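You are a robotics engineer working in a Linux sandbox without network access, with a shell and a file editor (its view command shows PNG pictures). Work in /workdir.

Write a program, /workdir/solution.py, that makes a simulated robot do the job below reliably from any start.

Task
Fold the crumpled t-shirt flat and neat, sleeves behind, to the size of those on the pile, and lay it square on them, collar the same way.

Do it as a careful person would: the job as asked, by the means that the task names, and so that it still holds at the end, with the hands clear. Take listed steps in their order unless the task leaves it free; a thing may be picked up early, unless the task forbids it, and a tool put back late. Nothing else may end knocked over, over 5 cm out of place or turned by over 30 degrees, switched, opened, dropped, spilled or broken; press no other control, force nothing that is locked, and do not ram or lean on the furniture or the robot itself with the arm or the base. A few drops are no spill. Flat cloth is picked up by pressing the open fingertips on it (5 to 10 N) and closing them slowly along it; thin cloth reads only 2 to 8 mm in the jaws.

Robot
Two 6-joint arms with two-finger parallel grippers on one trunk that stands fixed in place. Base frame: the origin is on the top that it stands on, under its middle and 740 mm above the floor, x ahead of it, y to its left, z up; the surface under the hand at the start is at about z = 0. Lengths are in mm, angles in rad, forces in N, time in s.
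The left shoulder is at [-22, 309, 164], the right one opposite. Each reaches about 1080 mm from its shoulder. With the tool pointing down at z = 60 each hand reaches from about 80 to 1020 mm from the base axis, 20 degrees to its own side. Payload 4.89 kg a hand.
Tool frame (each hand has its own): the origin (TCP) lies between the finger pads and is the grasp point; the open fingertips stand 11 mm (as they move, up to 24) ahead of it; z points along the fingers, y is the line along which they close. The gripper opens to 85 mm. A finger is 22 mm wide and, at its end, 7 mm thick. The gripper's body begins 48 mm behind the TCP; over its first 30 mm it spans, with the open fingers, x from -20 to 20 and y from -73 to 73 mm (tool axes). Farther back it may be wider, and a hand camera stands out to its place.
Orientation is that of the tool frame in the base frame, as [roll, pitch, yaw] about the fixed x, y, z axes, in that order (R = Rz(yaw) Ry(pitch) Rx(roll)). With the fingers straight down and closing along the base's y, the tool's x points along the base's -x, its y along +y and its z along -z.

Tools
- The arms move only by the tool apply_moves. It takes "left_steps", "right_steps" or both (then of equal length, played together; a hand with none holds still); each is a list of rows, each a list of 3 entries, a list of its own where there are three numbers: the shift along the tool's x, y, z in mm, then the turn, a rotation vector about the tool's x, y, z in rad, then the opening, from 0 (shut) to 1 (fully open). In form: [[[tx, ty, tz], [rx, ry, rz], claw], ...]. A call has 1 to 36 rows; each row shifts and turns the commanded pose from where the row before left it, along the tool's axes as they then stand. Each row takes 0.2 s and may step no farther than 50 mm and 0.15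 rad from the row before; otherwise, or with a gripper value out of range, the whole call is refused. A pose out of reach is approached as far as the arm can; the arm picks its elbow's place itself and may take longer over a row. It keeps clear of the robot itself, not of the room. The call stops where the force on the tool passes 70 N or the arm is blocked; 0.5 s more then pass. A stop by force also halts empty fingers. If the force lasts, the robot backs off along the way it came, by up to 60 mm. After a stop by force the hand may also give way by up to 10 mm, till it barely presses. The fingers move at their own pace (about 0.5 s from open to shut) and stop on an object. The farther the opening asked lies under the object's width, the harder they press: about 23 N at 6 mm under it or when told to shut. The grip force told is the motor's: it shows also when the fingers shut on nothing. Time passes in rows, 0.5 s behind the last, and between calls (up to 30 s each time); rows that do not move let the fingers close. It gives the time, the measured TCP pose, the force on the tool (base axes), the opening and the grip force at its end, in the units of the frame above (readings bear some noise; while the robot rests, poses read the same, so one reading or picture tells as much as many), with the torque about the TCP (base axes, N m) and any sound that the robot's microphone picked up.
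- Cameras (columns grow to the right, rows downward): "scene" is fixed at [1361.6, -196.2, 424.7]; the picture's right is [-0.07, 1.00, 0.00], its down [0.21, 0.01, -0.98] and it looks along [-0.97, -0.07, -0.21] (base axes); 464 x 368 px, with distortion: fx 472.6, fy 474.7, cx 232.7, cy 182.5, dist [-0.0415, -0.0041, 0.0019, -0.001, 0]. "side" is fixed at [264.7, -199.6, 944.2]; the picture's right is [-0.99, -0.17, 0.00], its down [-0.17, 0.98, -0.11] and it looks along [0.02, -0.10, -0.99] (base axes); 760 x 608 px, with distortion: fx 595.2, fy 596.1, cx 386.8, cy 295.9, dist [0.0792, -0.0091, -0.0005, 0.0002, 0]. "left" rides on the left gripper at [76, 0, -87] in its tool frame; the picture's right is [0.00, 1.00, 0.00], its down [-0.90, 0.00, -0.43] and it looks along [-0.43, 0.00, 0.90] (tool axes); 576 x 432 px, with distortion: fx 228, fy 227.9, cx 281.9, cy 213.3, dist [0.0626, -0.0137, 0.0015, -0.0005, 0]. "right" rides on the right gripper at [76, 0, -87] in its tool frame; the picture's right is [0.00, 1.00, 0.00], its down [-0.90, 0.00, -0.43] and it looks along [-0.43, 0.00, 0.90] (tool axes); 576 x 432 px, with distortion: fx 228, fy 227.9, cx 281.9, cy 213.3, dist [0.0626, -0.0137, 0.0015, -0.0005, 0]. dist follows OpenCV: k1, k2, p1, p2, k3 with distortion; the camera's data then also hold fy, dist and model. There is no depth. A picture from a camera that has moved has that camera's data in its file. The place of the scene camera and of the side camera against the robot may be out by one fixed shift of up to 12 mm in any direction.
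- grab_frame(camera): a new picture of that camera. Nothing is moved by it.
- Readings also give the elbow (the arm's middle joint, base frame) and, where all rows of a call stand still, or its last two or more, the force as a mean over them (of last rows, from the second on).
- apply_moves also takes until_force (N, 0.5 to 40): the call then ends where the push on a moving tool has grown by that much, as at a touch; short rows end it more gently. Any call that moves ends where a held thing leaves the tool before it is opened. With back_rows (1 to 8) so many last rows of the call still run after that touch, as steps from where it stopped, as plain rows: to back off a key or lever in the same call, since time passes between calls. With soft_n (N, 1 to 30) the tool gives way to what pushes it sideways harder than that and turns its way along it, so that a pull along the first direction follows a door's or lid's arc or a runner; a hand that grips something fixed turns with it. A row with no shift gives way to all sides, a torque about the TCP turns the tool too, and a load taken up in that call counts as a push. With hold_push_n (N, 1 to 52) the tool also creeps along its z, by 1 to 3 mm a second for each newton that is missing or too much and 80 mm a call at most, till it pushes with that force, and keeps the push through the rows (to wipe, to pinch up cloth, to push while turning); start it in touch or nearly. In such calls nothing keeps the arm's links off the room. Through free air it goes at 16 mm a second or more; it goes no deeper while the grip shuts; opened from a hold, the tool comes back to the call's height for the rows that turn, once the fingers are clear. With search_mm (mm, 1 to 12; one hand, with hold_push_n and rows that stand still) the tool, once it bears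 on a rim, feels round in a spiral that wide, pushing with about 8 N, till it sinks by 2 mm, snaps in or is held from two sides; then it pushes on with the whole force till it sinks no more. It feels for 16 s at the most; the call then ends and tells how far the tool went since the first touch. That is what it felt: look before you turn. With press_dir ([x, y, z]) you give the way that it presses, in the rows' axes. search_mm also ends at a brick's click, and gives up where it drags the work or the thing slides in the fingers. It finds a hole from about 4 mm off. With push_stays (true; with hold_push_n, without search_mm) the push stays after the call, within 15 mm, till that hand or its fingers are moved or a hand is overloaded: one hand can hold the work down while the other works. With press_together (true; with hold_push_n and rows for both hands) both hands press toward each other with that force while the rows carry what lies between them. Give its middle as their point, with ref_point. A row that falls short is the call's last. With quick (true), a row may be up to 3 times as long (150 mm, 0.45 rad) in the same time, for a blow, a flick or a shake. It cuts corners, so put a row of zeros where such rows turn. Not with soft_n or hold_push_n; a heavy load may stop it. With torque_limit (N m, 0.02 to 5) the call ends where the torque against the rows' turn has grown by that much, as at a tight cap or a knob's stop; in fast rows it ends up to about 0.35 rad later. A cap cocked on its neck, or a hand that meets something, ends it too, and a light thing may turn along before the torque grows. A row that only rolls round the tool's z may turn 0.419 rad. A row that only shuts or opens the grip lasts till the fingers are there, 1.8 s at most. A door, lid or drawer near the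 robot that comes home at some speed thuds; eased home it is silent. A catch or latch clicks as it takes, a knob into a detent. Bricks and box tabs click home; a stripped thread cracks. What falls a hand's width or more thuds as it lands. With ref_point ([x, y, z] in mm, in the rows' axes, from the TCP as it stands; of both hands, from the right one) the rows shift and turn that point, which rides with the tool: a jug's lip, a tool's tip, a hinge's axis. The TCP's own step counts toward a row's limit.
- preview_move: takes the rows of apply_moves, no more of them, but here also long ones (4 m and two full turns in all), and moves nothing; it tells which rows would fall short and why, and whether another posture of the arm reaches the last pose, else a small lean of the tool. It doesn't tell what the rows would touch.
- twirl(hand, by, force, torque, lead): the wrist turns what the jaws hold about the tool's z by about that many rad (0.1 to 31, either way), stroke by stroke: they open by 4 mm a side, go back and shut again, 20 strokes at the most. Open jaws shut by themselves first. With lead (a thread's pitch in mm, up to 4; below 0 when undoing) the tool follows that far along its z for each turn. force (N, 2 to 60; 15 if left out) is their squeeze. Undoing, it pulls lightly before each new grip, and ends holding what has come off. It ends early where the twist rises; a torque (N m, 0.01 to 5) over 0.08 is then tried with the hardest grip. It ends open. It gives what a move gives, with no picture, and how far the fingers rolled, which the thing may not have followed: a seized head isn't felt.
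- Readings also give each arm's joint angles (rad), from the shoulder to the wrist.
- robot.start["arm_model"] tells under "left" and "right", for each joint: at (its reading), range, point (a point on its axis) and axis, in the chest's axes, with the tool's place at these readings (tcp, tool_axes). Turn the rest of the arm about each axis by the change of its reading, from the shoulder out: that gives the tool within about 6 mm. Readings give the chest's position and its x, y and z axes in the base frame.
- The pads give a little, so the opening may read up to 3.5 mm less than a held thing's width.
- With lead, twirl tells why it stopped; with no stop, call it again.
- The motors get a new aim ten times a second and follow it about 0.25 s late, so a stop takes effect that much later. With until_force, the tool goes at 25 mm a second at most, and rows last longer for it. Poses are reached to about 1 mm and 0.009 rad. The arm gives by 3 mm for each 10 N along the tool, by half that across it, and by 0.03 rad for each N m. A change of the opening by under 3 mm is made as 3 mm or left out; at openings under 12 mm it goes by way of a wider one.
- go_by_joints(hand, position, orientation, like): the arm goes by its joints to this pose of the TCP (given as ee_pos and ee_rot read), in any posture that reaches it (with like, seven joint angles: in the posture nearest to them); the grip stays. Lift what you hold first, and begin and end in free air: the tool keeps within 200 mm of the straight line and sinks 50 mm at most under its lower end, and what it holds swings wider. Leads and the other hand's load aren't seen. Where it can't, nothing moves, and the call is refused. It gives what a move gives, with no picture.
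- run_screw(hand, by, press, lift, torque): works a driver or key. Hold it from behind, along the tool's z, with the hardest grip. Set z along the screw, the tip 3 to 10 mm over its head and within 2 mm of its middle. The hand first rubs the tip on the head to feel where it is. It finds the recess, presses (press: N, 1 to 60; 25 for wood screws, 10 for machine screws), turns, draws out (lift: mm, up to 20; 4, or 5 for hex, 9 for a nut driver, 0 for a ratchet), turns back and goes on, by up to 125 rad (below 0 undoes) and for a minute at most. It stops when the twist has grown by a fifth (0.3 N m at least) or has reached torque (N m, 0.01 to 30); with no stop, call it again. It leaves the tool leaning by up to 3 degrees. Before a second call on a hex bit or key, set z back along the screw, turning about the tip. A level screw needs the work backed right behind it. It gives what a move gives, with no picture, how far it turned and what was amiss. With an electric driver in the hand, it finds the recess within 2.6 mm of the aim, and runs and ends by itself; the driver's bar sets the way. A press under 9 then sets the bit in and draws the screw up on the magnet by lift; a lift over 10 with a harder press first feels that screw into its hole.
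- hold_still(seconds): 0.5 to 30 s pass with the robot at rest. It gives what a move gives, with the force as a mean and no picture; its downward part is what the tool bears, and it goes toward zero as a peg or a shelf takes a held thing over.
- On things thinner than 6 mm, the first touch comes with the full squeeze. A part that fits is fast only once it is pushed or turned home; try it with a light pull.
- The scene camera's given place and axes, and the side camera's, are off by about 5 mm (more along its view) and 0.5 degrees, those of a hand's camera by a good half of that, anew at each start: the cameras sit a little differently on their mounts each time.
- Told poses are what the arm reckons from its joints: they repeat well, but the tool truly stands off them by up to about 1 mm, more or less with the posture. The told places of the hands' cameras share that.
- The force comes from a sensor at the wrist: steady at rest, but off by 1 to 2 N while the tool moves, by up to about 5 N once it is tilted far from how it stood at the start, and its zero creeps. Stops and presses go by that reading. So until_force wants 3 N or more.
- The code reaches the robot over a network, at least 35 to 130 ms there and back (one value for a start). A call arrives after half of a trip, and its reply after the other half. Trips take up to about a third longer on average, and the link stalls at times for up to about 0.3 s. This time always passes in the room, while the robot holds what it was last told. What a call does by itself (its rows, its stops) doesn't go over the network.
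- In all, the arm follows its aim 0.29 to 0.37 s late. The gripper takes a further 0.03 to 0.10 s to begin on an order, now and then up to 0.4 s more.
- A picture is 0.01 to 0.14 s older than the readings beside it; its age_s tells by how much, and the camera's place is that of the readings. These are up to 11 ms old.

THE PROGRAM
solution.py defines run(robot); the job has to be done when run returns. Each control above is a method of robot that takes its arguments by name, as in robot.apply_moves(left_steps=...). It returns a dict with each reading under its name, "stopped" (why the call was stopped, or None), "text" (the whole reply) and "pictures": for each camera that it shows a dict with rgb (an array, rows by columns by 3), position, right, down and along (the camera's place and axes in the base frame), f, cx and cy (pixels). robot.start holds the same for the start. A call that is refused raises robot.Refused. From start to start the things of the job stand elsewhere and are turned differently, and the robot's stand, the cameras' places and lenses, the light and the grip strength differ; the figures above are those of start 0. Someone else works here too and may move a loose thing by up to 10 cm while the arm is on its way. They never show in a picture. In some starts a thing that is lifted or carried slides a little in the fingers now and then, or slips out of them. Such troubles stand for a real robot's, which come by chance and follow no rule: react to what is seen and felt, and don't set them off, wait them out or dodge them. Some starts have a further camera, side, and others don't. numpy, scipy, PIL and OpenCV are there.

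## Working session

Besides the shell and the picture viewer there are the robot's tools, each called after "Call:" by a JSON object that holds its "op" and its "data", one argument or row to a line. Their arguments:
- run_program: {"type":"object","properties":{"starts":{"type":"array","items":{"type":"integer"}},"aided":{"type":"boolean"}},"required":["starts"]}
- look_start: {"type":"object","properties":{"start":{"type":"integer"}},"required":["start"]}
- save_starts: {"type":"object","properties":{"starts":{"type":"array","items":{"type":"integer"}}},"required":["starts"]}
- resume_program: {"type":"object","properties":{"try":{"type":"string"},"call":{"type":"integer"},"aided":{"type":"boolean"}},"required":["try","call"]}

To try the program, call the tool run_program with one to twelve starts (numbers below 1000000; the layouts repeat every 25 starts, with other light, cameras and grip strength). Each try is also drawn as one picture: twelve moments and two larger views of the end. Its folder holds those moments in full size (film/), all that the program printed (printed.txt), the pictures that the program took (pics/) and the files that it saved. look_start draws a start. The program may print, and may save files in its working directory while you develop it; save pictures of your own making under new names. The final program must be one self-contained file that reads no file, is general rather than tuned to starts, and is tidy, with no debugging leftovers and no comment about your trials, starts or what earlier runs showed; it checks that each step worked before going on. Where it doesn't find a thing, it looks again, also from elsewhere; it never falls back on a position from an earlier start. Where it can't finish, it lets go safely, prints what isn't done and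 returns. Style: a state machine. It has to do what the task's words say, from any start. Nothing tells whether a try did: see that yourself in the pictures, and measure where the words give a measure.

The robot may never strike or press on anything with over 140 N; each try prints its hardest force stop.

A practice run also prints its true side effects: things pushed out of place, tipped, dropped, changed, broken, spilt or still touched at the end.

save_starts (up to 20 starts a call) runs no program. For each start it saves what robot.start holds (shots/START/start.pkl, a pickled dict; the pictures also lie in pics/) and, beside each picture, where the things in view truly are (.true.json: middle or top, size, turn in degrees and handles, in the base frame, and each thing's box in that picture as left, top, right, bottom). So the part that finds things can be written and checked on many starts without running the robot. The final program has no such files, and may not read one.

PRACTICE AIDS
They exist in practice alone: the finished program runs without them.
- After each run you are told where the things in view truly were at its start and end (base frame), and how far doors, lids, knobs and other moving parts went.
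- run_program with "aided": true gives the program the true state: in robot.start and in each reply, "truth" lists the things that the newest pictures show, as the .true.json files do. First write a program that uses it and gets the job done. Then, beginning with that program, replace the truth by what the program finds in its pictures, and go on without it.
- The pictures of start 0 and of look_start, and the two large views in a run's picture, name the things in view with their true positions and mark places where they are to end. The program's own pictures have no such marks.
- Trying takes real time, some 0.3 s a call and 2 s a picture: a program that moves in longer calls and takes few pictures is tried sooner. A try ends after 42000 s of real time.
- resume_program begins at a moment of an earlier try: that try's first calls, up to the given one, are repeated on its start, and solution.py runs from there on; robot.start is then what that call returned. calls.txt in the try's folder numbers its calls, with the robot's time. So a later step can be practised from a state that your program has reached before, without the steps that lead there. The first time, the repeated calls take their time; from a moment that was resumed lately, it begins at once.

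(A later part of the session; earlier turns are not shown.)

View /workdir/view/a.png

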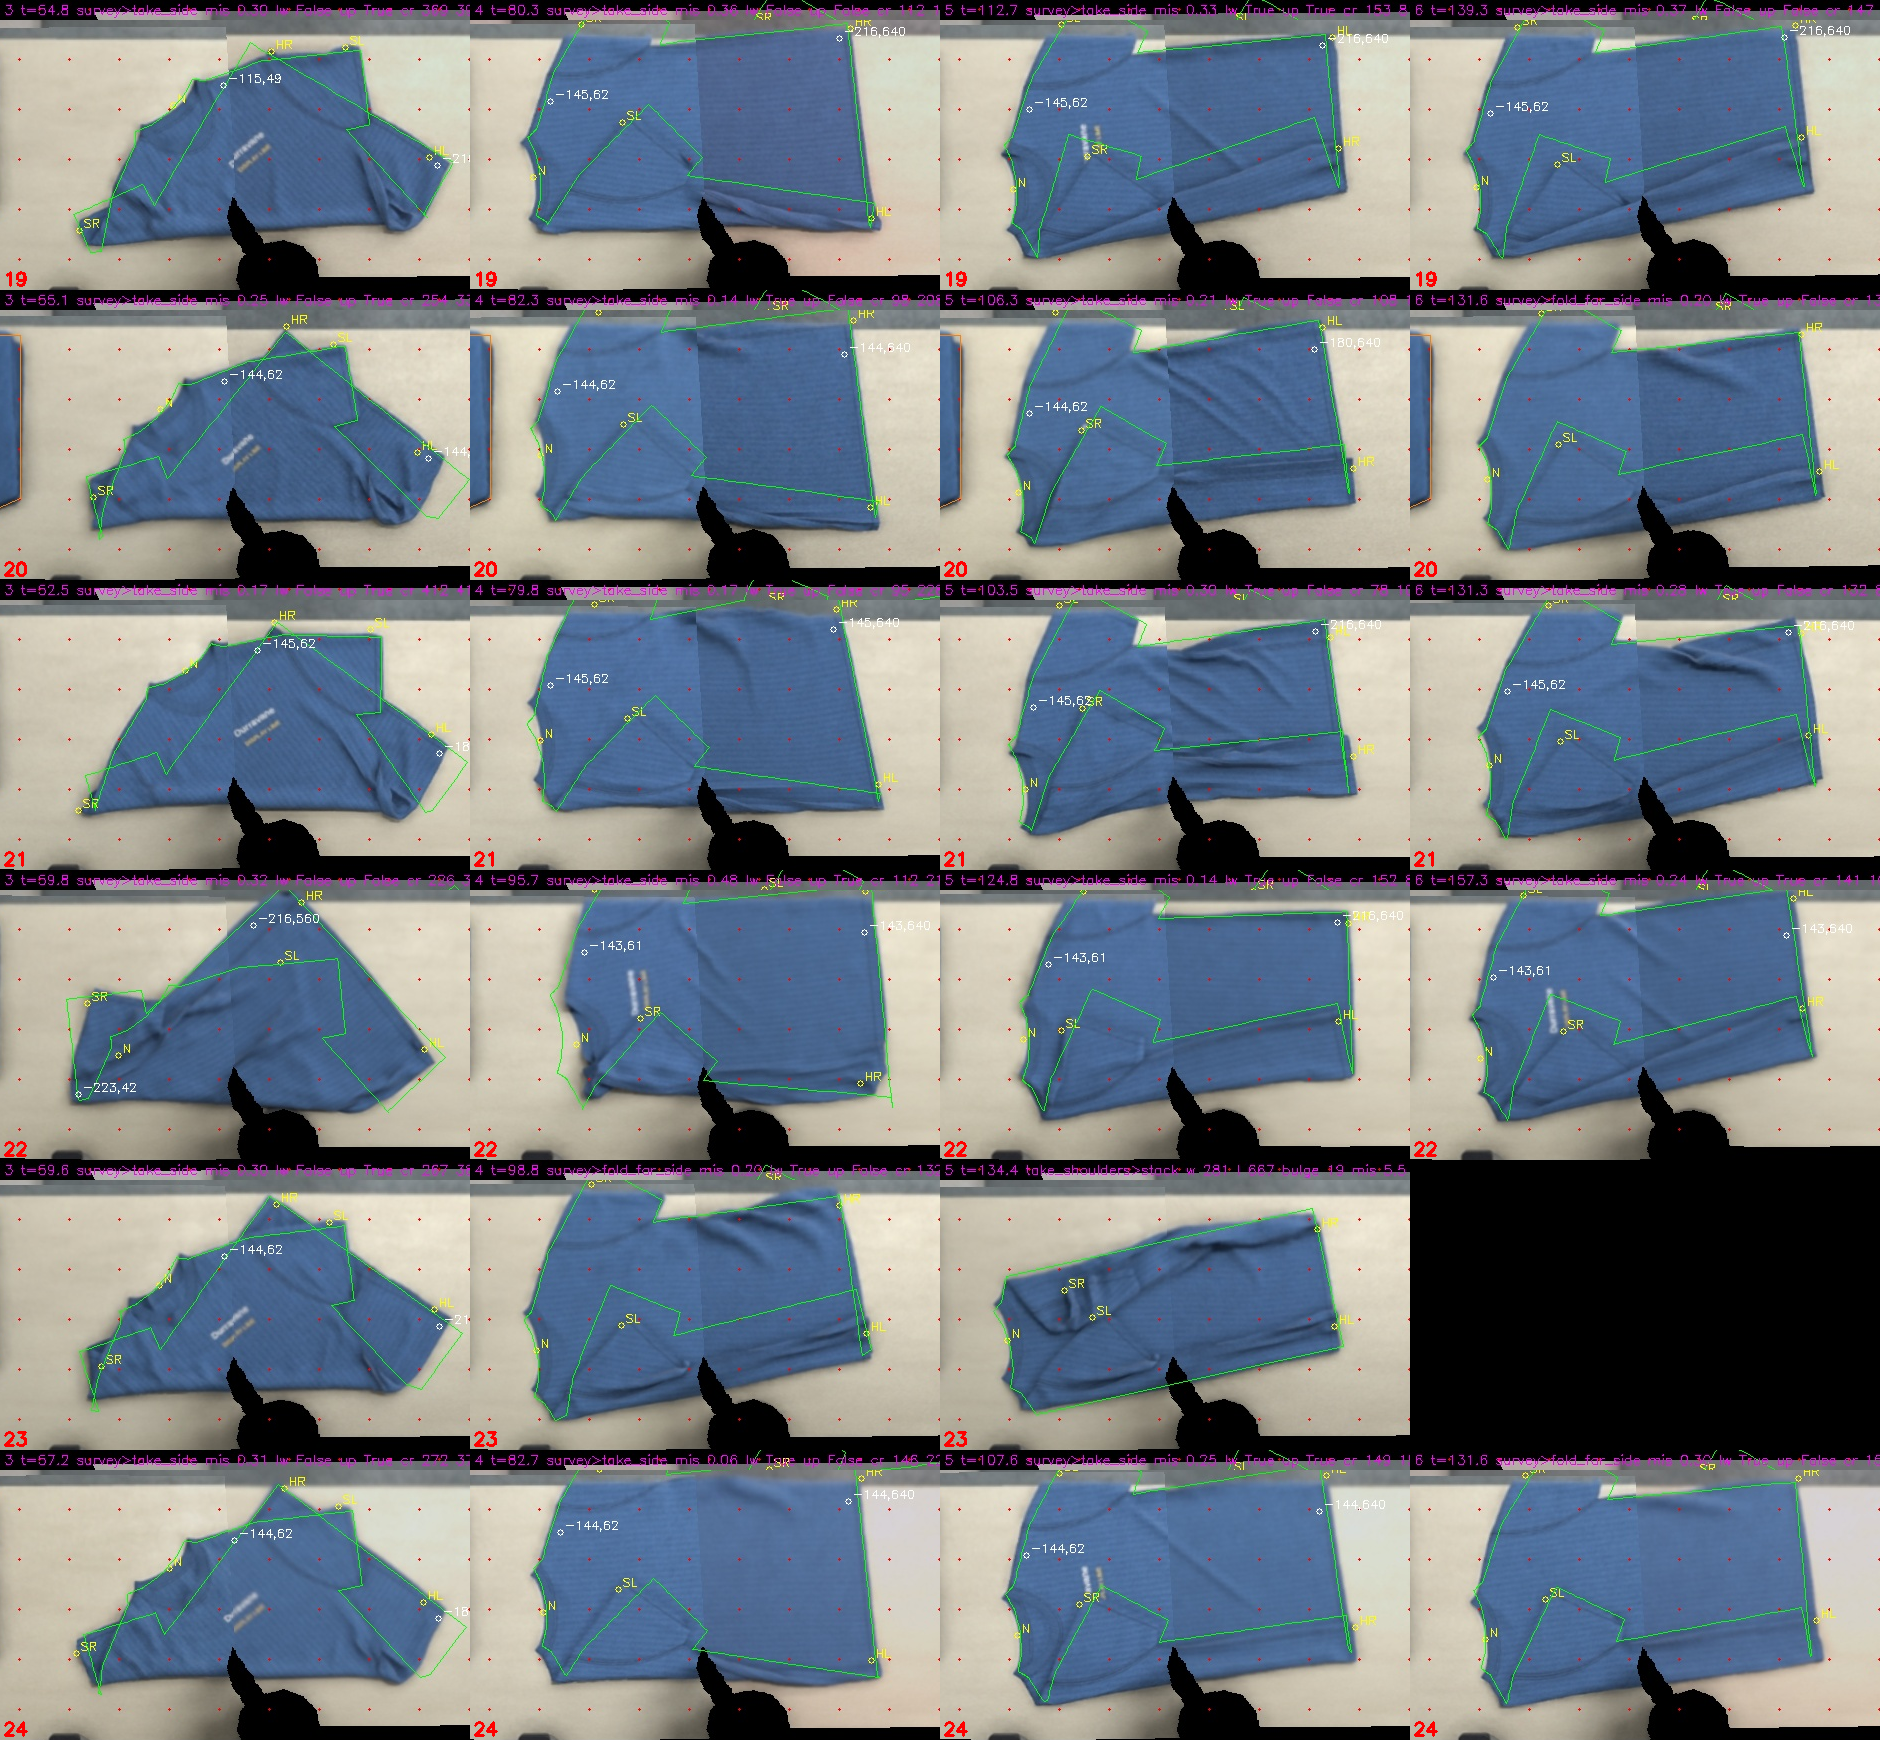

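```bash
cd /workdir; ls; wc -l src/*.py tools/*.py; cat src/core.py
```

```text
pics
runs
shots
solution.py
src
start0
tools
view
    59 src/base0.py
   349 src/core.py
   298 src/core_old.py
    93 src/dev.py
    16 src/e1.py
    34 src/e2.py
    18 src/e3.py
   104 src/e4.py
    22 src/e5.py
    25 src/e6.py
    24 src/e7.py
    35 src/e8.py
    23 src/e9.py
   471 src/job.py
   444 src/job_P.py
   439 src/job_P2.py
   465 src/job_T.py
   253 src/see.py
     9 tools/fin.py
    27 tools/geo.py
    41 tools/kin.py
    40 tools/lib.py
   115 tools/mock.py
    20 tools/mock2.py
    22 tools/mock3.py
    18 tools/sheet.py
    13 tools/show.py
    12 tools/t10.py
    10 tools/t11.py
    14 tools/t12.py
    23 tools/t13.py
     6 tools/t14.py
     6 tools/t15.py
     5 tools/t16.py
     8 tools/t7.py
     9 tools/t8.py
    20 tools/t9.py
    11 tools/vs.py
     8 tools/z.py
  3609 total
import math
from collections import namedtuple

import cv2
import numpy as np
from scipy.spatial.transform import Rotation

HANDS = ("left", "right")
QUARTER = math.pi / 2
UP = np.array([0.0, 0.0, 1.0])


# ---------------------------------------------------------------- geometry

def unit(v):
    v = np.asarray(v, float)
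    return v / max(np.linalg.norm(v), 1e-9)


def dist(a, b):
    return float(np.linalg.norm(np.asarray(a, float)[:2] - np.asarray(b, float)[:2]))


def heading(v):
    return math.atan2(v[1], v[0])


def direction(angle):
    return np.array([math.cos(angle), math.sin(angle)])


def wrap(angle, period=2 * math.pi):
    return (angle + period / 2) % period - period / 2


def tool_axes(pose):
    """A pose is x, y, z, yaw and the lean (x, y) of the fingers out of straight down."""
    lean = Rotation.from_rotvec([pose[5], -pose[4], 0.0])
    return (lean * Rotation.from_euler("z", pose[3])).as_matrix() @ np.diag([-1.0, 1.0, -1.0])


def pose_of(position, axes, near_yaw):
    z = axes[:, 2]
    lean = unit(z[:2]) * math.acos(np.clip(-z[2], -1, 1))
    upright = Rotation.from_rotvec([-lean[1], lean[0], 0.0]).as_matrix() @ axes
    yaw = near_yaw + wrap(heading(-upright[:, 0]) - near_yaw)
    return np.r_[position, yaw, lean]


def clearance(limbs, others):
    """The smallest gap between two sets of capsules."""
    (a, ra), (b, rb) = ((np.concatenate([np.linspace(p, q, 9) for p, q, _ in group]),
                         np.repeat([radius for _, _, radius in group], 9)) for group in (limbs, others))
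    return float((np.linalg.norm(a[:, None] - b, axis=2) - ra[:, None] - rb).min())


# ---------------------------------------------------------------- the robot

class Stopped(Exception):
    """A move ended early: the cloth slipped out, or an arm met something."""


class Arm:
    """The build of one arm, its readings, and the pose and opening that it was last told."""
    UPPER, FORE, LINK, OFFSET, WRIST = 425.0, 392.0, 100.0, 133.0, 242.0
    NEAREST, SPAN, BACK = 280.0, 790.0, -160.0
    LEANS = np.array([(x, y) for x in range(-36, 37) for y in range(-36, 37) if math.hypot(x, y) <= 36]) * 0.04

    def __init__(self, name, start):
        self.name = name
        self.base = np.array(start["arm_model"][name]["point"][0]) + start["chest position"]
        self.side = np.sign(self.base[1])
        self.opening, self.holding = 1.0, False
        self.read(start)
        self.pose = pose_of(self.position, self.turn, 0.0)

    def read(self, reply):
        self.position = np.array(reply[self.name + "_ee_pos"], float)
        self.turn = Rotation.from_euler("xyz", reply[self.name + "_ee_rot"]).as_matrix()
        self.force = np.array(reply[self.name + "_contact_force"], float)
        self.width = reply[self.name + "_width"]

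    def plane(self, wrist):
        """The heading of the arm's plane, and how far along it a wrist place lies."""
        x, y = wrist[..., 0] - self.base[0], wrist[..., 1] - self.base[1]
        radius = np.maximum(np.hypot(x, y), self.OFFSET + 1)
        return np.arctan2(y, x) + self.side * np.arcsin(self.OFFSET / radius), np.sqrt(radius ** 2 - self.OFFSET ** 2)

    def rise(self, far, high):
        """The upper arm's slope that brings the forearm's end so far out and up."""
        span = np.hypot(far, high)
        bend = (self.UPPER ** 2 + span ** 2 - self.FORE ** 2) / (2 * self.UPPER * span)
        return np.arctan2(high, far) + np.arccos(np.clip(bend, -1, 1))

    def limbs(self, pose=None):
        """The arm as capsules (end, end, radius), as it stands or at a pose."""
        tcp, (x, y, z) = (self.position, self.turn.T) if pose is None else (pose[:3], tool_axes(pose).T)
        base, wrist = self.base, tcp - self.WRIST * z
        ahead = np.r_[direction(self.plane(wrist)[0]), 0]
        out = self.side * np.cross(ahead, UP)
        link = self.side * unit(np.cross(out, z))
        knee = wrist - self.OFFSET * out - self.LINK * link
        rise = self.rise((knee - base) @ ahead, knee[2] - base[2])
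        elbow = base + self.UPPER * (math.cos(rise) * ahead + math.sin(rise) * UP)
        return [(base * [1, 1, 0], base + 20 * UP, 78), (base, base + 163 * out, 68),
                (base + 138 * out, elbow + 138 * out, 60), (elbow + 163 * out, elbow + 7 * out, 68),
                (elbow + 7 * out, knee + 7 * out, 50), (knee - 13 * out, knee + self.OFFSET * out, 52),
                (wrist - 120 * link, wrist, 52), (wrist - 25 * z, tcp - 90 * z, 52),
                (tcp - 90 * z + 76 * x, tcp - 90 * z, 30), (tcp - 60 * z - 45 * y, tcp - 60 * z + 45 * y, 32),
                (tcp - 60 * z, tcp + 10 * z, 15 + self.width / 2)]

    def reaches(self, place, leans, slack=0.0):
        """For each lean of the tool, whether the arm gets to the place clear of its own base."""
        angle = np.maximum(np.linalg.norm(leans, axis=-1), 1e-6)
        z = np.stack([leans[..., 0] * np.sin(angle) / angle, leans[..., 1] * np.sin(angle) / angle, -np.cos(angle)], -1)
        wrist = np.asarray(place, float) - self.WRIST * z
        plane, far = self.plane(wrist)
        ahead = z[..., 0] * np.cos(plane) + z[..., 1] * np.sin(plane)
        outward = np.arctan2(ahead, -z[..., 2])
        knee = far - self.LINK * np.cos(outward), wrist[..., 2] - self.base[2] - self.LINK * np.sin(outward)
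        elbow = self.base[0] + self.UPPER * np.cos(self.rise(*knee)) * np.cos(plane) + np.minimum(163 * self.side * np.sin(plane), -25)
        nearest = self.NEAREST - np.interp(place[2], [300, 600], [0, 90])
        return ((np.hypot(far, self.OFFSET) > nearest - slack) & (np.hypot(*knee) < self.SPAN + slack)
                & (elbow > self.BACK - slack) & (np.hypot(ahead, z[..., 2]) > 0.45))

    def lean_for(self, place, along=None, prefer=(0.0, 0.0), slack=0.0):
        """The lean nearest to the preferred one, best along a given line, that reaches a place."""
        prefer = np.asarray(prefer, float)
        if self.reaches(place, prefer, slack):
            return prefer
        leans = self.LEANS[self.reaches(place, self.LEANS, slack)]
        if not len(leans):
            return unit(np.asarray(place[:2]) - self.base[:2]) * 1.2
        cost = np.linalg.norm(leans - prefer, axis=1)
        if along is not None:
            cost += 2.5 * np.abs((leans - prefer) @ [-along[1], along[0]])
        return leans[np.argmin(cost)]

    def at(self, place, yaw=None, along=None, prefer=(0.0, 0.0)):
        return np.r_[place, self.pose[3] if yaw is None else yaw, self.lean_for(place, along, prefer)]

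    def can_roll(self, pose):
        return abs(self.plane(pose[:3] - self.WRIST * tool_axes(pose)[:, 2])[0] - pose[3]) < 2.85

    def way(self, begin, end, count):
        """Evenly spaced poses from one to another, leaning where the straight way is out of reach."""
        poses = np.linspace(begin, end, count + 1)
        knots = np.linspace(begin, end, 7)
        if not all(self.reaches(knot[:3], knot[4:], 15.0) for knot in knots[1:-1]):
            for knot in knots[1:-1]:
                knot[4:] = self.lean_for(knot[:3], prefer=knot[4:], slack=5.0)
            for axis in (4, 5):
                poses[:, axis] = np.interp(np.linspace(0, 6, count + 1), range(7), knots[:, axis])
        return poses


class Rig:
    """Both arms: straight moves, the fingers and the hands' cameras."""

    def __init__(self, robot):
        self.robot = robot
        self.arm = {hand: Arm(hand, robot.start) for hand in HANDS}

    def __getitem__(self, hand):
        return self.arm[hand]

    def play(self, rows, **options):
        """Runs one call; returns why it failed, if it did."""
        holders = [arm for arm in self.arm.values() if arm.holding and arm.opening == 0]
        reply = self.robot.apply_moves(**{hand + "_steps": r for hand, r in rows.items()}, **options)
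        for arm in self.arm.values():
            arm.read(reply)
            arm.holding = arm.opening == 0 and arm.width > 1.15
        return reply["stopped"] or (None if all(arm.holding for arm in holders) else "the cloth slipped out")

    def resync(self, hands, always=False):
        for hand in hands:
            arm = self.arm[hand]
            if Rotation.from_matrix(arm.turn.T @ tool_axes(arm.pose)).magnitude() > 0.06:
                arm.pose = pose_of(arm.position, arm.turn, arm.pose[3])
            elif always or np.linalg.norm(arm.position - arm.pose[:3]) > 9:
                arm.pose = np.r_[arm.position, arm.pose[3:]]

    def tracks(self, paths, paces):
        """The poses of each row, the hands keeping step from one pose of their paths to the next."""
        track = {hand: [self.arm[hand].pose] for hand in paths}
        most = 0.27 if max(paces) > 50 else 0.12
        for k, pace in enumerate(paces):
            ends = {hand: np.asarray(path[min(k, len(path) - 1)], float) for hand, path in paths.items()}
            least = max(np.linalg.norm((end - track[hand][-1])[:3]) / pace for hand, end in ends.items())
            for count in range(max(math.ceil(least), 1), 99):
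                legs = {hand: self.arm[hand].way(track[hand][-1], end, count) for hand, end in ends.items()}
                steps = np.concatenate([np.diff(leg, axis=0) for leg in legs.values()])
                if np.hypot(steps[:, 3], np.linalg.norm(steps[:, 4:], axis=1)).max() < most:
                    break
            for hand, leg in legs.items():
                track[hand] += list(leg[1:])
        return track

    def room(self, paths):
        """The least gap between the two arms on their way through these poses."""
        track = self.tracks(paths, [60.0] * max(len(path) for path in paths.values()))
        count = len(next(iter(track.values())))
        limbs = [[arm.limbs(pose) for pose in track[hand][1:]] if hand in track else [arm.limbs()] * (count - 1)
                 for hand, arm in self.arm.items()]
        return min(map(clearance, *limbs))

    def move(self, paths, pace=48.0, opening=None, **options):
        """Moves the hands together through their poses, at so many mm a row."""
        paces = np.broadcast_to(pace, max(len(path) for path in paths.values()))
        track, rows = self.tracks(paths, paces), {}
        for hand, poses in track.items():
            if opening is not None:
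                self.arm[hand].opening = opening
            axes = [tool_axes(pose) for pose in poses]
            rows[hand] = [[(axes[i].T @ (poses[i + 1] - poses[i])[:3]).tolist(),
                           Rotation.from_matrix(axes[i].T @ axes[i + 1]).as_rotvec().tolist(), self.arm[hand].opening]
                          for i in range(len(poses) - 1)]
        if max(paces) > 50:
            options["quick"] = True
        for first in range(0, len(next(iter(rows.values()))), 36):
            stopped = self.play({hand: r[first:first + 36] for hand, r in rows.items()}, **options)
            for hand in paths:
                arm, poses = self.arm[hand], track[hand][first:first + 37]
                arm.pose = min(poses, key=lambda p: np.linalg.norm(p[:3] - arm.position)) if stopped else poses[-1]
            self.resync(paths, always=bool(stopped))
            if stopped:
                raise Stopped(stopped)

    def fingers(self, hands, openings, **options):
        for hand in hands:
            self.arm[hand].opening = openings[-1]
        rows = [[[0, 0, 0], [0, 0, 0], float(opening)] for opening in openings]
        self.play({hand: rows for hand in hands}, **options)
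        self.resync(hands, always=bool(options))

    def picture(self, camera):
        return View(self.robot.grab_frame(camera=camera)["pictures"][camera], camera, self.arm)


# ---------------------------------------------------------------- pictures

class View:
    """One picture of a hand's camera, with what of it is hidden by the robot."""

    def __init__(self, picture, camera, arms):
        self.rgb = np.asarray(picture["rgb"])
        self.place = np.array(picture["position"], float)
        self.axes = np.array([picture[k] for k in ("right", "down", "along")], float)
        self.focal = np.array([picture["f"], picture.get("fy", picture["f"])], float)
        self.centre = np.array([picture["cx"], picture["cy"]], float)
        self.lens = list(picture.get("dist", [0.0] * 5))
        self.clear = np.ones(self.rgb.shape[:2], np.uint8)
        for hand, arm in arms.items():
            self.hide(arm.limbs()[:5] if hand == camera else arm.limbs())
        tips = arms[camera].position + 27 * arms[camera].turn[:, 2] + 14 * arms[camera].turn[:, 0]
        self.clear[int(self.project(tips)[1]):] = 0

    def hide(self, limbs):
        circle = np.array([direction(a) for a in np.linspace(0, 2 * math.pi, 12, endpoint=False)])
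        for a, b, radius in limbs:
            for ball in np.linspace(a, b, int(np.linalg.norm(b - a) / 25) + 2):
                ray = ball - self.place
                far = np.linalg.norm(ray)
                if far < 1.1 * radius:
                    continue
                side = unit(np.cross(ray, self.axes[0] + 0.01))
                ring = ball + circle @ [side, np.cross(unit(ray), side)] * radius / math.sqrt(1 - (radius / far) ** 2)
                u, v, ok = self.project(ring)
                if ok.sum() >= 3:
                    cv2.fillConvexPoly(self.clear, cv2.convexHull(np.c_[u, v][ok].astype(np.int32)), 0)

    def project(self, points):
        local = (np.asarray(points, np.float32) - self.place.astype(np.float32)) @ self.axes.T.astype(np.float32)
        depth = np.maximum(local[..., 2], 1.0)
        x, y = local[..., 0] / depth, local[..., 1] / depth
        r2 = np.minimum(x * x + y * y, 4.0)
        k1, k2, p1, p2, k3 = self.lens
        gain = 1 + r2 * (k1 + r2 * (k2 + r2 * k3))
        u = (x * gain + 2 * p1 * x * y + p2 * (r2 + 2 * x * x)) * float(self.focal[0]) + float(self.centre[0])
        v = (y * gain + 2 * p2 * x * y + p1 * (r2 + 2 * y * y)) * float(self.focal[1]) + float(self.centre[1])
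        return u, v, (local[..., 2] > 1) & (x * x + y * y < 36)


class Plan:
    """Pictures laid together as seen from straight above, at one height; colours are relative to the table's."""
    LOW, HIGH, CELL = np.array([-100.0, -1020.0]), (800.0, 620.0), 2.0

    def __init__(self, views, z=4.0):
        xs, ys = (np.arange(a, b, self.CELL, dtype=np.float32) for a, b in zip(self.LOW, self.HIGH))
        grid = np.stack(np.broadcast_arrays(xs[:, None], ys[None, :], np.float32(z)), -1)
        self.xy = grid[..., :2]
        best = np.zeros(grid.shape[:2], np.float32)
        self.colour = np.zeros(grid.shape, np.float32)
        for view in views:
            u, v, ok = view.project(grid)
            u, v = np.where(ok, u, -9).astype(np.float32), v.astype(np.float32)
            seen = cv2.remap(view.clear, u, v, cv2.INTER_NEAREST) > 0
            seen &= (u > 2) & (v > 2) & (u < view.rgb.shape[1] - 3) & (v < view.rgb.shape[0] - 3)
            if seen.sum() < 500:
                continue
            colour = cv2.remap(cv2.GaussianBlur(view.rgb.astype(np.float32), (0, 0), 0.6) + 6, u, v, cv2.INTER_LINEAR)
            samples = colour[seen][::7]
            colour /= np.median(samples[samples.sum(1) >= np.percentile(samples.sum(1), 75)], axis=0)
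            ray = grid - view.place.astype(np.float32)
            worth = seen * np.abs(ray[..., 2]) * 1e6 / np.einsum("ijk,ijk->ij", ray, ray) ** 1.5
            better = worth > best
            best[better], self.colour[better] = worth[better], colour[better]
        self.seen = best > 0
        self.tint = np.log((self.colour[..., 2] + 1e-3) / (self.colour[..., 0] + 1e-3))
        self.blue = cv2.morphologyEx((self.tint > 0.5).astype(np.uint8), cv2.MORPH_OPEN, disc(1))

    def places(self, pixels):
        return self.LOW + np.asarray(pixels, float).reshape(-1, 2)[:, ::-1] * self.CELL

    def pixels(self, places):
        return np.round((np.asarray(places, float).reshape(-1, 2) - self.LOW)[:, ::-1] / self.CELL).astype(np.int32)

    def sample(self, image, places):
        columns, rows = np.clip(self.pixels(places), 0, np.array(image.shape[1::-1]) - 1).T
        return image[rows, columns]

    def front_edge(self):
        """How far ahead the table ends: where the share of table-coloured ground falls most."""
        table = self.seen & (np.abs(self.tint) < 0.17) & (self.colour[..., 1] > 0.62)
        share = table.sum(1) / np.maximum((self.seen & (self.blue == 0)).sum(1), 100)
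        fall = np.convolve(share, [-1] * 4 + [1] * 4, "same") * (self.xy[:, 0, 0] > 300)
        return float(self.xy[np.argmax(fall), 0, 0] - self.CELL / 2)


def disc(radius):
    return cv2.getStructuringElement(cv2.MORPH_ELLIPSE, (2 * radius + 1, 2 * radius + 1))


def signed_distance(inside):
    """The distance to a mask's border in cells, below zero within it."""
    within, without = (cv2.distanceTransform(m.astype(np.uint8), cv2.DIST_L2, 5) for m in (inside > 0, inside == 0))
    return np.where(inside > 0, 0.5 - within, without - 0.5).astype(np.float32)


def patches(mask, least):
    """The mask's connected parts with their holes filled, the largest first."""
    contours = cv2.findContours(mask.astype(np.uint8), cv2.RETR_EXTERNAL, cv2.CHAIN_APPROX_NONE)[0]
    contours = sorted((c for c in contours if cv2.contourArea(c) * Plan.CELL ** 2 > least), key=cv2.contourArea)
    return [cv2.fillPoly(np.zeros(mask.shape, np.uint8), [c], 1) for c in contours[::-1]]


def rim(mask):
    return max(cv2.findContours(mask, cv2.RETR_EXTERNAL, cv2.CHAIN_APPROX_NONE)[0], key=len)[:, 0]
```

```bash
cd /workdir; cat src/see.py
```

```text
class Outline:
    """A t-shirt's outline, flat or folded down to a size: u across from the middle, v down from the collar's tips."""
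    LENGTH, HALF = 660.0, 236.0
    SIDE = np.array([(0, 17), (45, 12), (78, 0), (93, 18), (206, 68), (365, 185), (277, 307), (HALF, 283), (HALF, LENGTH)])
    CELL, LOW = 4.0, np.array([-1000.0, -700.0])
    AROUND = np.stack(np.meshgrid(*[[0, -1, 1]] * 3), -1).reshape(-1, 3) * [1 / 280, 1, 1]

    def __init__(self, width=None, length=LENGTH):
        side = self.SIDE if width is None else np.r_[self.SIDE[:4], [(width / 2, self.top(width / 2)), (width / 2, length)]]
        self.corners = np.r_[side, side[:0:-1] * [-1, 1]]
        inside = np.zeros((2000, 2000), np.uint8)
        cv2.fillPoly(inside, [np.round(self.corners - self.LOW).astype(np.int32)], 1)
        self.field = np.ascontiguousarray(signed_distance(inside)[::int(self.CELL), ::int(self.CELL)])

    def outside(self, u, v):
        """How far points lie outside the outline; below zero within it."""
        column, row = (((np.atleast_2d(w) - low) / self.CELL).astype(np.float32) for w, low in zip((u, v), self.LOW))
        return cv2.remap(self.field, column, row, cv2.INTER_LINEAR, borderMode=cv2.BORDER_REPLICATE)

    @classmethod
    def top(cls, u):
        return float(np.interp(abs(u), cls.SIDE[:6, 0], cls.SIDE[:6, 1]))

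    @staticmethod
    def material(poses, spots):
        """The (u, v) of spots; a pose is the shirt's turn and the (u, v) of the spots' origin."""
        turn, u, v = (np.reshape(poses, (-1, 3))[:, k, None].astype(np.float32) for k in range(3))
        a, b = np.asarray(spots, np.float32).reshape(-1, 2).T
        return u + b * np.cos(turn) + a * np.sin(turn), v + b * np.sin(turn) - a * np.cos(turn)

    @staticmethod
    def spots(pose, points):
        du, dv = (np.reshape(points, (-1, 2)) - pose[1:]).T
        return np.c_[du * math.sin(pose[0]) - dv * math.cos(pose[0]), du * math.cos(pose[0]) + dv * math.sin(pose[0])]

    def settle(self, pose, spots, weights, stiffness=0.0, steps=(8, 6, 4, 3, 2, 1, 1)):
        """The pose near a given one that best lays the outline on spots of a border."""
        first = pose
        for step in steps:
            tries = pose + self.AROUND * step
            costs = np.minimum(np.abs(self.outside(*self.material(tries, spots))), 10 + 2 * step) @ weights
            pose = tries[np.argmin(costs / weights.sum() + stiffness * np.abs(tries - first) @ [280, 1, 1])]
        return pose


class Frame:
    """Axes on the table: a along a line, b to its right."""

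    def __init__(self, origin, along):
        self.origin, self.along = np.asarray(origin, float), unit(along)
        self.across = self.along[::-1] * [1, -1]

    def local(self, places):
        return (np.reshape(places, (-1, 2)) - self.origin) @ np.array([self.along, self.across]).T

    def world(self, spots):
        return self.origin + np.reshape(spots, (-1, 2)) @ np.array([self.along, self.across])


class Sight:
    """What one look shows of the loose shirt: where it lies, and where the table is bare."""

    def __init__(self, plan, cloth, known):
        self.plan, self.cloth = plan, cloth
        self.bare = known & (1 - cloth)
        self.gap = signed_distance(cloth) * plan.CELL
        self.middle = plan.xy[cloth > 0].mean(0)
        self.rim = plan.places(rim(cloth))
        self.border = self.rim[plan.sample(cv2.erode(known | cloth, disc(3)), self.rim) > 0]
        self.area = float(cloth.sum()) * plan.CELL ** 2

    def depth(self, places):
        return -self.plan.sample(self.gap, places)

    def inward(self, place, depth):
        """The nearest place that lies so deep within the cloth, and the way in."""
        deep = self.plan.xy[self.gap <= -min(depth, -self.gap.min())]
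        grip = deep[np.argmin(np.linalg.norm(deep - place, axis=1))].astype(float)
        cloth = self.plan.xy[self.cloth > 0]
        return grip, heading(cloth[np.linalg.norm(cloth - grip, axis=1) < 90].mean(0) - place)

    def end(self, frame):
        """The middle of the far end of a strip that runs along some axes."""
        a, b = frame.local(self.rim).T
        last = np.median(a[(a > a.max() - 55) & (np.abs(b - np.median(b[a > a.max() - 55])) < 90)])
        sides = b[(a > last - 90) & (a < last - 20)]
        return frame.world([last, np.percentile(sides, [25, 75]).mean()])[0]

    def print_area(self, corners):
        """How much print shows on the cloth within some corners."""
        zone = cv2.fillConvexPoly(np.zeros_like(self.cloth), self.plan.pixels(corners), 1) > 0
        return float((zone & (self.gap < -8) & (self.plan.tint < 0.5) & self.plan.seen).sum()) * self.plan.CELL ** 2


FLAT = Outline()
Grip = namedtuple("Grip", "point place half cost")


class Lay:
    """The outline fitted to a shirt that lies folded over once, along the line that it was held by."""
    MIRROR = np.array([[1, 1], [1, -1]])

    def __init__(self, sight, held, points=None):
        """held are the places where the hands let go, points the (u, v) that they held, if known."""
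        self.sight, self.points = sight, None if points is None else np.abs(points)
        self.crease = self.find_crease(held)
        sparse = np.zeros(sight.cloth.shape, bool)
        sparse[::18, ::18] = True
        groups = [sight.border[::max(1, len(sight.border) // 130)], sight.plan.xy[sparse & (sight.gap < -12)],
                  sight.plan.xy[sparse & (sight.bare > 0) & (sight.gap > 12) & (sight.gap < 170)]]
        groups = [spots[spots[:, 1] > 18] for spots in map(self.crease.local, groups)]
        self.kind = np.concatenate([np.full(len(spots), k) for k, spots in enumerate(groups)])
        self.spots = np.concatenate(groups)
        self.held = self.crease.local(held) * [1, 0]
        nearest = np.linalg.norm(self.spots[:, None] - self.held, axis=2).min(1)
        weights = np.interp(nearest, [100, 220], [0.3, 1.0]) * np.array([1.0, 0.5, 0.5])[self.kind]
        self.weights = (weights / max(weights[self.kind == 0].sum(), 1)).astype(np.float32)
        self.halves, self.misfit = self.search() if len(groups[0]) > 20 else (np.zeros((2, 3)), 9.0)

    def find_crease(self, held):
        crease = Frame(np.mean(held, axis=0), np.subtract(*held))
        for band in (70, 25, 10):
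            a, b = crease.local(self.sight.border).T
            on = (np.abs(a) < dist(*held) / 2 - 50) & (np.abs(b) < band)
            if on.sum() > 30:
                slope, offset = np.polyfit(a[on], b[on], 1)
                crease = Frame(crease.origin + offset * crease.across, crease.along + slope * crease.across)
        return crease

    def misfits(self, halves, cap, step=1):
        """How badly each pair of poses, for the half as it lies and the half folded over, explains the sight."""
        spots, kind = self.spots[::step], self.kind[::step]
        out = np.minimum(*(FLAT.outside(*FLAT.material(halves[:, k], spots * self.MIRROR[k])) for k in (0, 1)))
        wrong = np.maximum(out * (kind != 2), -out * (kind != 1))
        u, v = FLAT.material(halves.mean(1), self.held)
        off = FLAT.outside(u, v) if self.points is None else np.hypot(u - self.points[:, 0], v - self.points[:, 1]) - 15
        loose = np.clip(off - 30, 0, 100).sum(1)
        apart = np.abs(halves[:, 0] - halves[:, 1]) @ [280, 1, 1]
        return np.minimum(wrong, cap) @ self.weights[::step] * step / cap + loose / 400 + apart / 1000

    def search(self):
        grid = np.meshgrid(np.radians(np.arange(-180, 180, 6)), np.arange(0, 250, 25), np.arange(50, 660, 25))
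        halves = np.stack(grid, -1).reshape(-1, 1, 3).repeat(2, axis=1)
        halves = halves[np.argsort(self.misfits(halves, 45, 2))]
        moves = np.concatenate([Outline.AROUND[:, None] * np.array(which)[:, None] for which in ((1, 1), (1, 0), (0, 1))])
        for step, cap, keep in ((14, 40, 120), (12, 35, 100), (10, 30, 70), (8, 30, 50), (8, 25, 30), (6, 25, 20),
                                (6, 25, 12), (4, 25, 8), (4, 25, 5), (3, 25, 3), (2, 25, 2), (2, 25, 1), (1, 25, 1)):
            tries = halves[:keep, None] + moves * step
            costs = self.misfits(tries.reshape(-1, 2, 3), cap).reshape(len(tries), -1)
            halves = tries[range(len(tries)), costs.argmin(1)][np.argsort(costs.min(1))]
        return halves[0], float(costs.min())

    def half_of(self, point):
        return int(sum(FLAT.spots(pose, point)[0, 1] for pose in self.halves) < 0)

    def place(self, point):
        half = self.half_of(point)
        return self.crease.world(FLAT.spots(self.halves[half], point) * self.MIRROR[half])[0]

    def locate(self, point):
        """Where a point near the shirt's rim lies by the border round it, and how much of that border bears it out."""
        half = self.half_of(point)
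        pose = self.halves[half]
        spots = self.crease.local(self.sight.border)
        spots = spots[spots[:, 1] > 18] * self.MIRROR[half]
        weights = np.exp(-np.sum((spots - FLAT.spots(pose, point)) ** 2, axis=1) / 130 ** 2) + 1e-6
        centre = FLAT.spots(pose, point)[0]
        pose = FLAT.settle(np.r_[pose[0], point], spots - centre, weights, 0.06)
        support = (np.abs(FLAT.outside(*FLAT.material(pose, spots - centre))[0]) < 7) @ weights * Plan.CELL / 230
        return self.crease.world((FLAT.spots(pose, point) + centre) * self.MIRROR[half])[0], support

    def grip(self, point):
        """A pinch at a point of the shirt, if nothing but that part of it would be caught."""
        place, support = self.locate(point)
        a, b = self.crease.local(place)[0]
        other = 1 - self.half_of(point)
        clear = FLAT.outside(*FLAT.material(self.halves[other], [a, b] * self.MIRROR[other]))[0, 0]
        if b < 40 or clear < (-6 if point[1] < 200 else 14) or support < 0.35 or self.sight.depth(place)[0] < 4:
            return None
        return Grip(point, place, 1 - other, 60 * max(0.0, 0.7 - support) + 0.7 * max(0.0, 16 - clear))

    def end_grips(self):
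        """Pinches at the two ends of the crease, where the hands let go."""
        points = np.array(FLAT.material(self.halves.mean(0), self.held))[:, 0].T
        return [Grip(point, self.sight.inward(place, 12)[0], self.half_of(point), 90.0)
                for point, place in zip(points, self.crease.world(self.held))]

    def downward(self, half):
        """The heading from the collar to the hem, on one half."""
        return heading(np.subtract(*self.crease.world(FLAT.spots(self.halves[half], [(0, 1), (0, 0)]) * self.MIRROR[half])))

    def crease_at(self, v):
        """How far from the shirt's middle the crease runs, at a height; the larger half counts."""
        turn, u, at = self.halves[int(self.halves[0, 1] > 0)]
        return abs(u - (v - at) * math.tan(turn))

    def lies_lengthwise(self):
        """Whether the crease runs down one side of the shirt, with the collar to the left."""
        return self.misfit < 0.35 and abs(wrap(self.halves[:, 0].mean())) < 0.25 and abs(self.halves[:, 1].mean()) > 80

    def far_side(self):
        return 1 if self.halves[:, 1].mean() < 0 else -1

    def face_up(self):
        side = self.far_side()
        return self.sight.print_area([self.place((side * u, v)) for u, v in ((-20, 120), (170, 120), (170, 300), (-20, 300))]) > 120


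class Packet:
    """A folded shirt's silhouette: its size, and axes with a from the collar's tips to the far end."""

    def __init__(self, sight, collar=None):
        middle, sides, angle = cv2.minAreaRect(sight.rim.astype(np.float32))
        along = direction(math.radians(angle) + (0 if sides[0] > sides[1] else QUARTER))
        ways = (along, -along) if collar is None else [along * -np.sign(along @ collar)]
        self.misfit, self.frame, self.width, self.length = min((self.fit(sight, middle, way) for way in ways), key=lambda f: f[0])
        self.border = self.frame.local(sight.border)
        a, b = self.border.T
        self.bulge = float(max(np.abs(b).max() - self.width / 2, a.max() - self.length, -a.min()))

    def side(self, at, way):
        """How far across one side runs, so far from the collar."""
        a, b = self.border.T
        return float(np.median(b[(way * b > self.width / 4) & (np.abs(a - at) < 16)]))

    def shoulder(self, way, inset):
        """The spot on the shoulder's edge that lies so far in from one side."""
        a, b = self.border.T * np.array([[1], [way]])
        across = np.median(b[(b > 0) & (a > 50) & (a < 100)]) - inset
        top = a < 100
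        nearest = np.argsort(np.abs(b[top] - across))[:7]
        return np.array([np.median(a[top][nearest]), way * across])

    @staticmethod
    def fit(sight, middle, way):
        frame = Frame(middle, way)
        for _ in range(2):
            a, b = frame.local(sight.border).T
            lines = [np.polyfit(a[on], b[on], 1) for on in
                     ((side * b > 0.3 * np.ptp(b)) & (a > a.min() + 70) & (a < a.max() - 25) for side in (1, -1))]
            slope, offset = np.mean(lines, axis=0)
            frame = Frame(frame.origin + offset * frame.across, frame.along + slope * frame.across)
        width = float(lines[0][1] - lines[1][1])
        a, b = frame.local(sight.border).T
        top = a < a.min() + 70
        top &= np.abs(b) < width / 2 - 15
        shoulders = np.median(a[top] - [Outline.top(u) for u in b[top]])
        length = float(np.median(a[(a > a.max() - 50) & (np.abs(b) < width / 2 - 25)]) - shoulders)
        frame = Frame(frame.origin + shoulders * frame.along, frame.along)
        a, b = frame.local(sight.border).T
        return float(np.abs(Outline(width, length).outside(b, a)).mean()), frame, width, length
```

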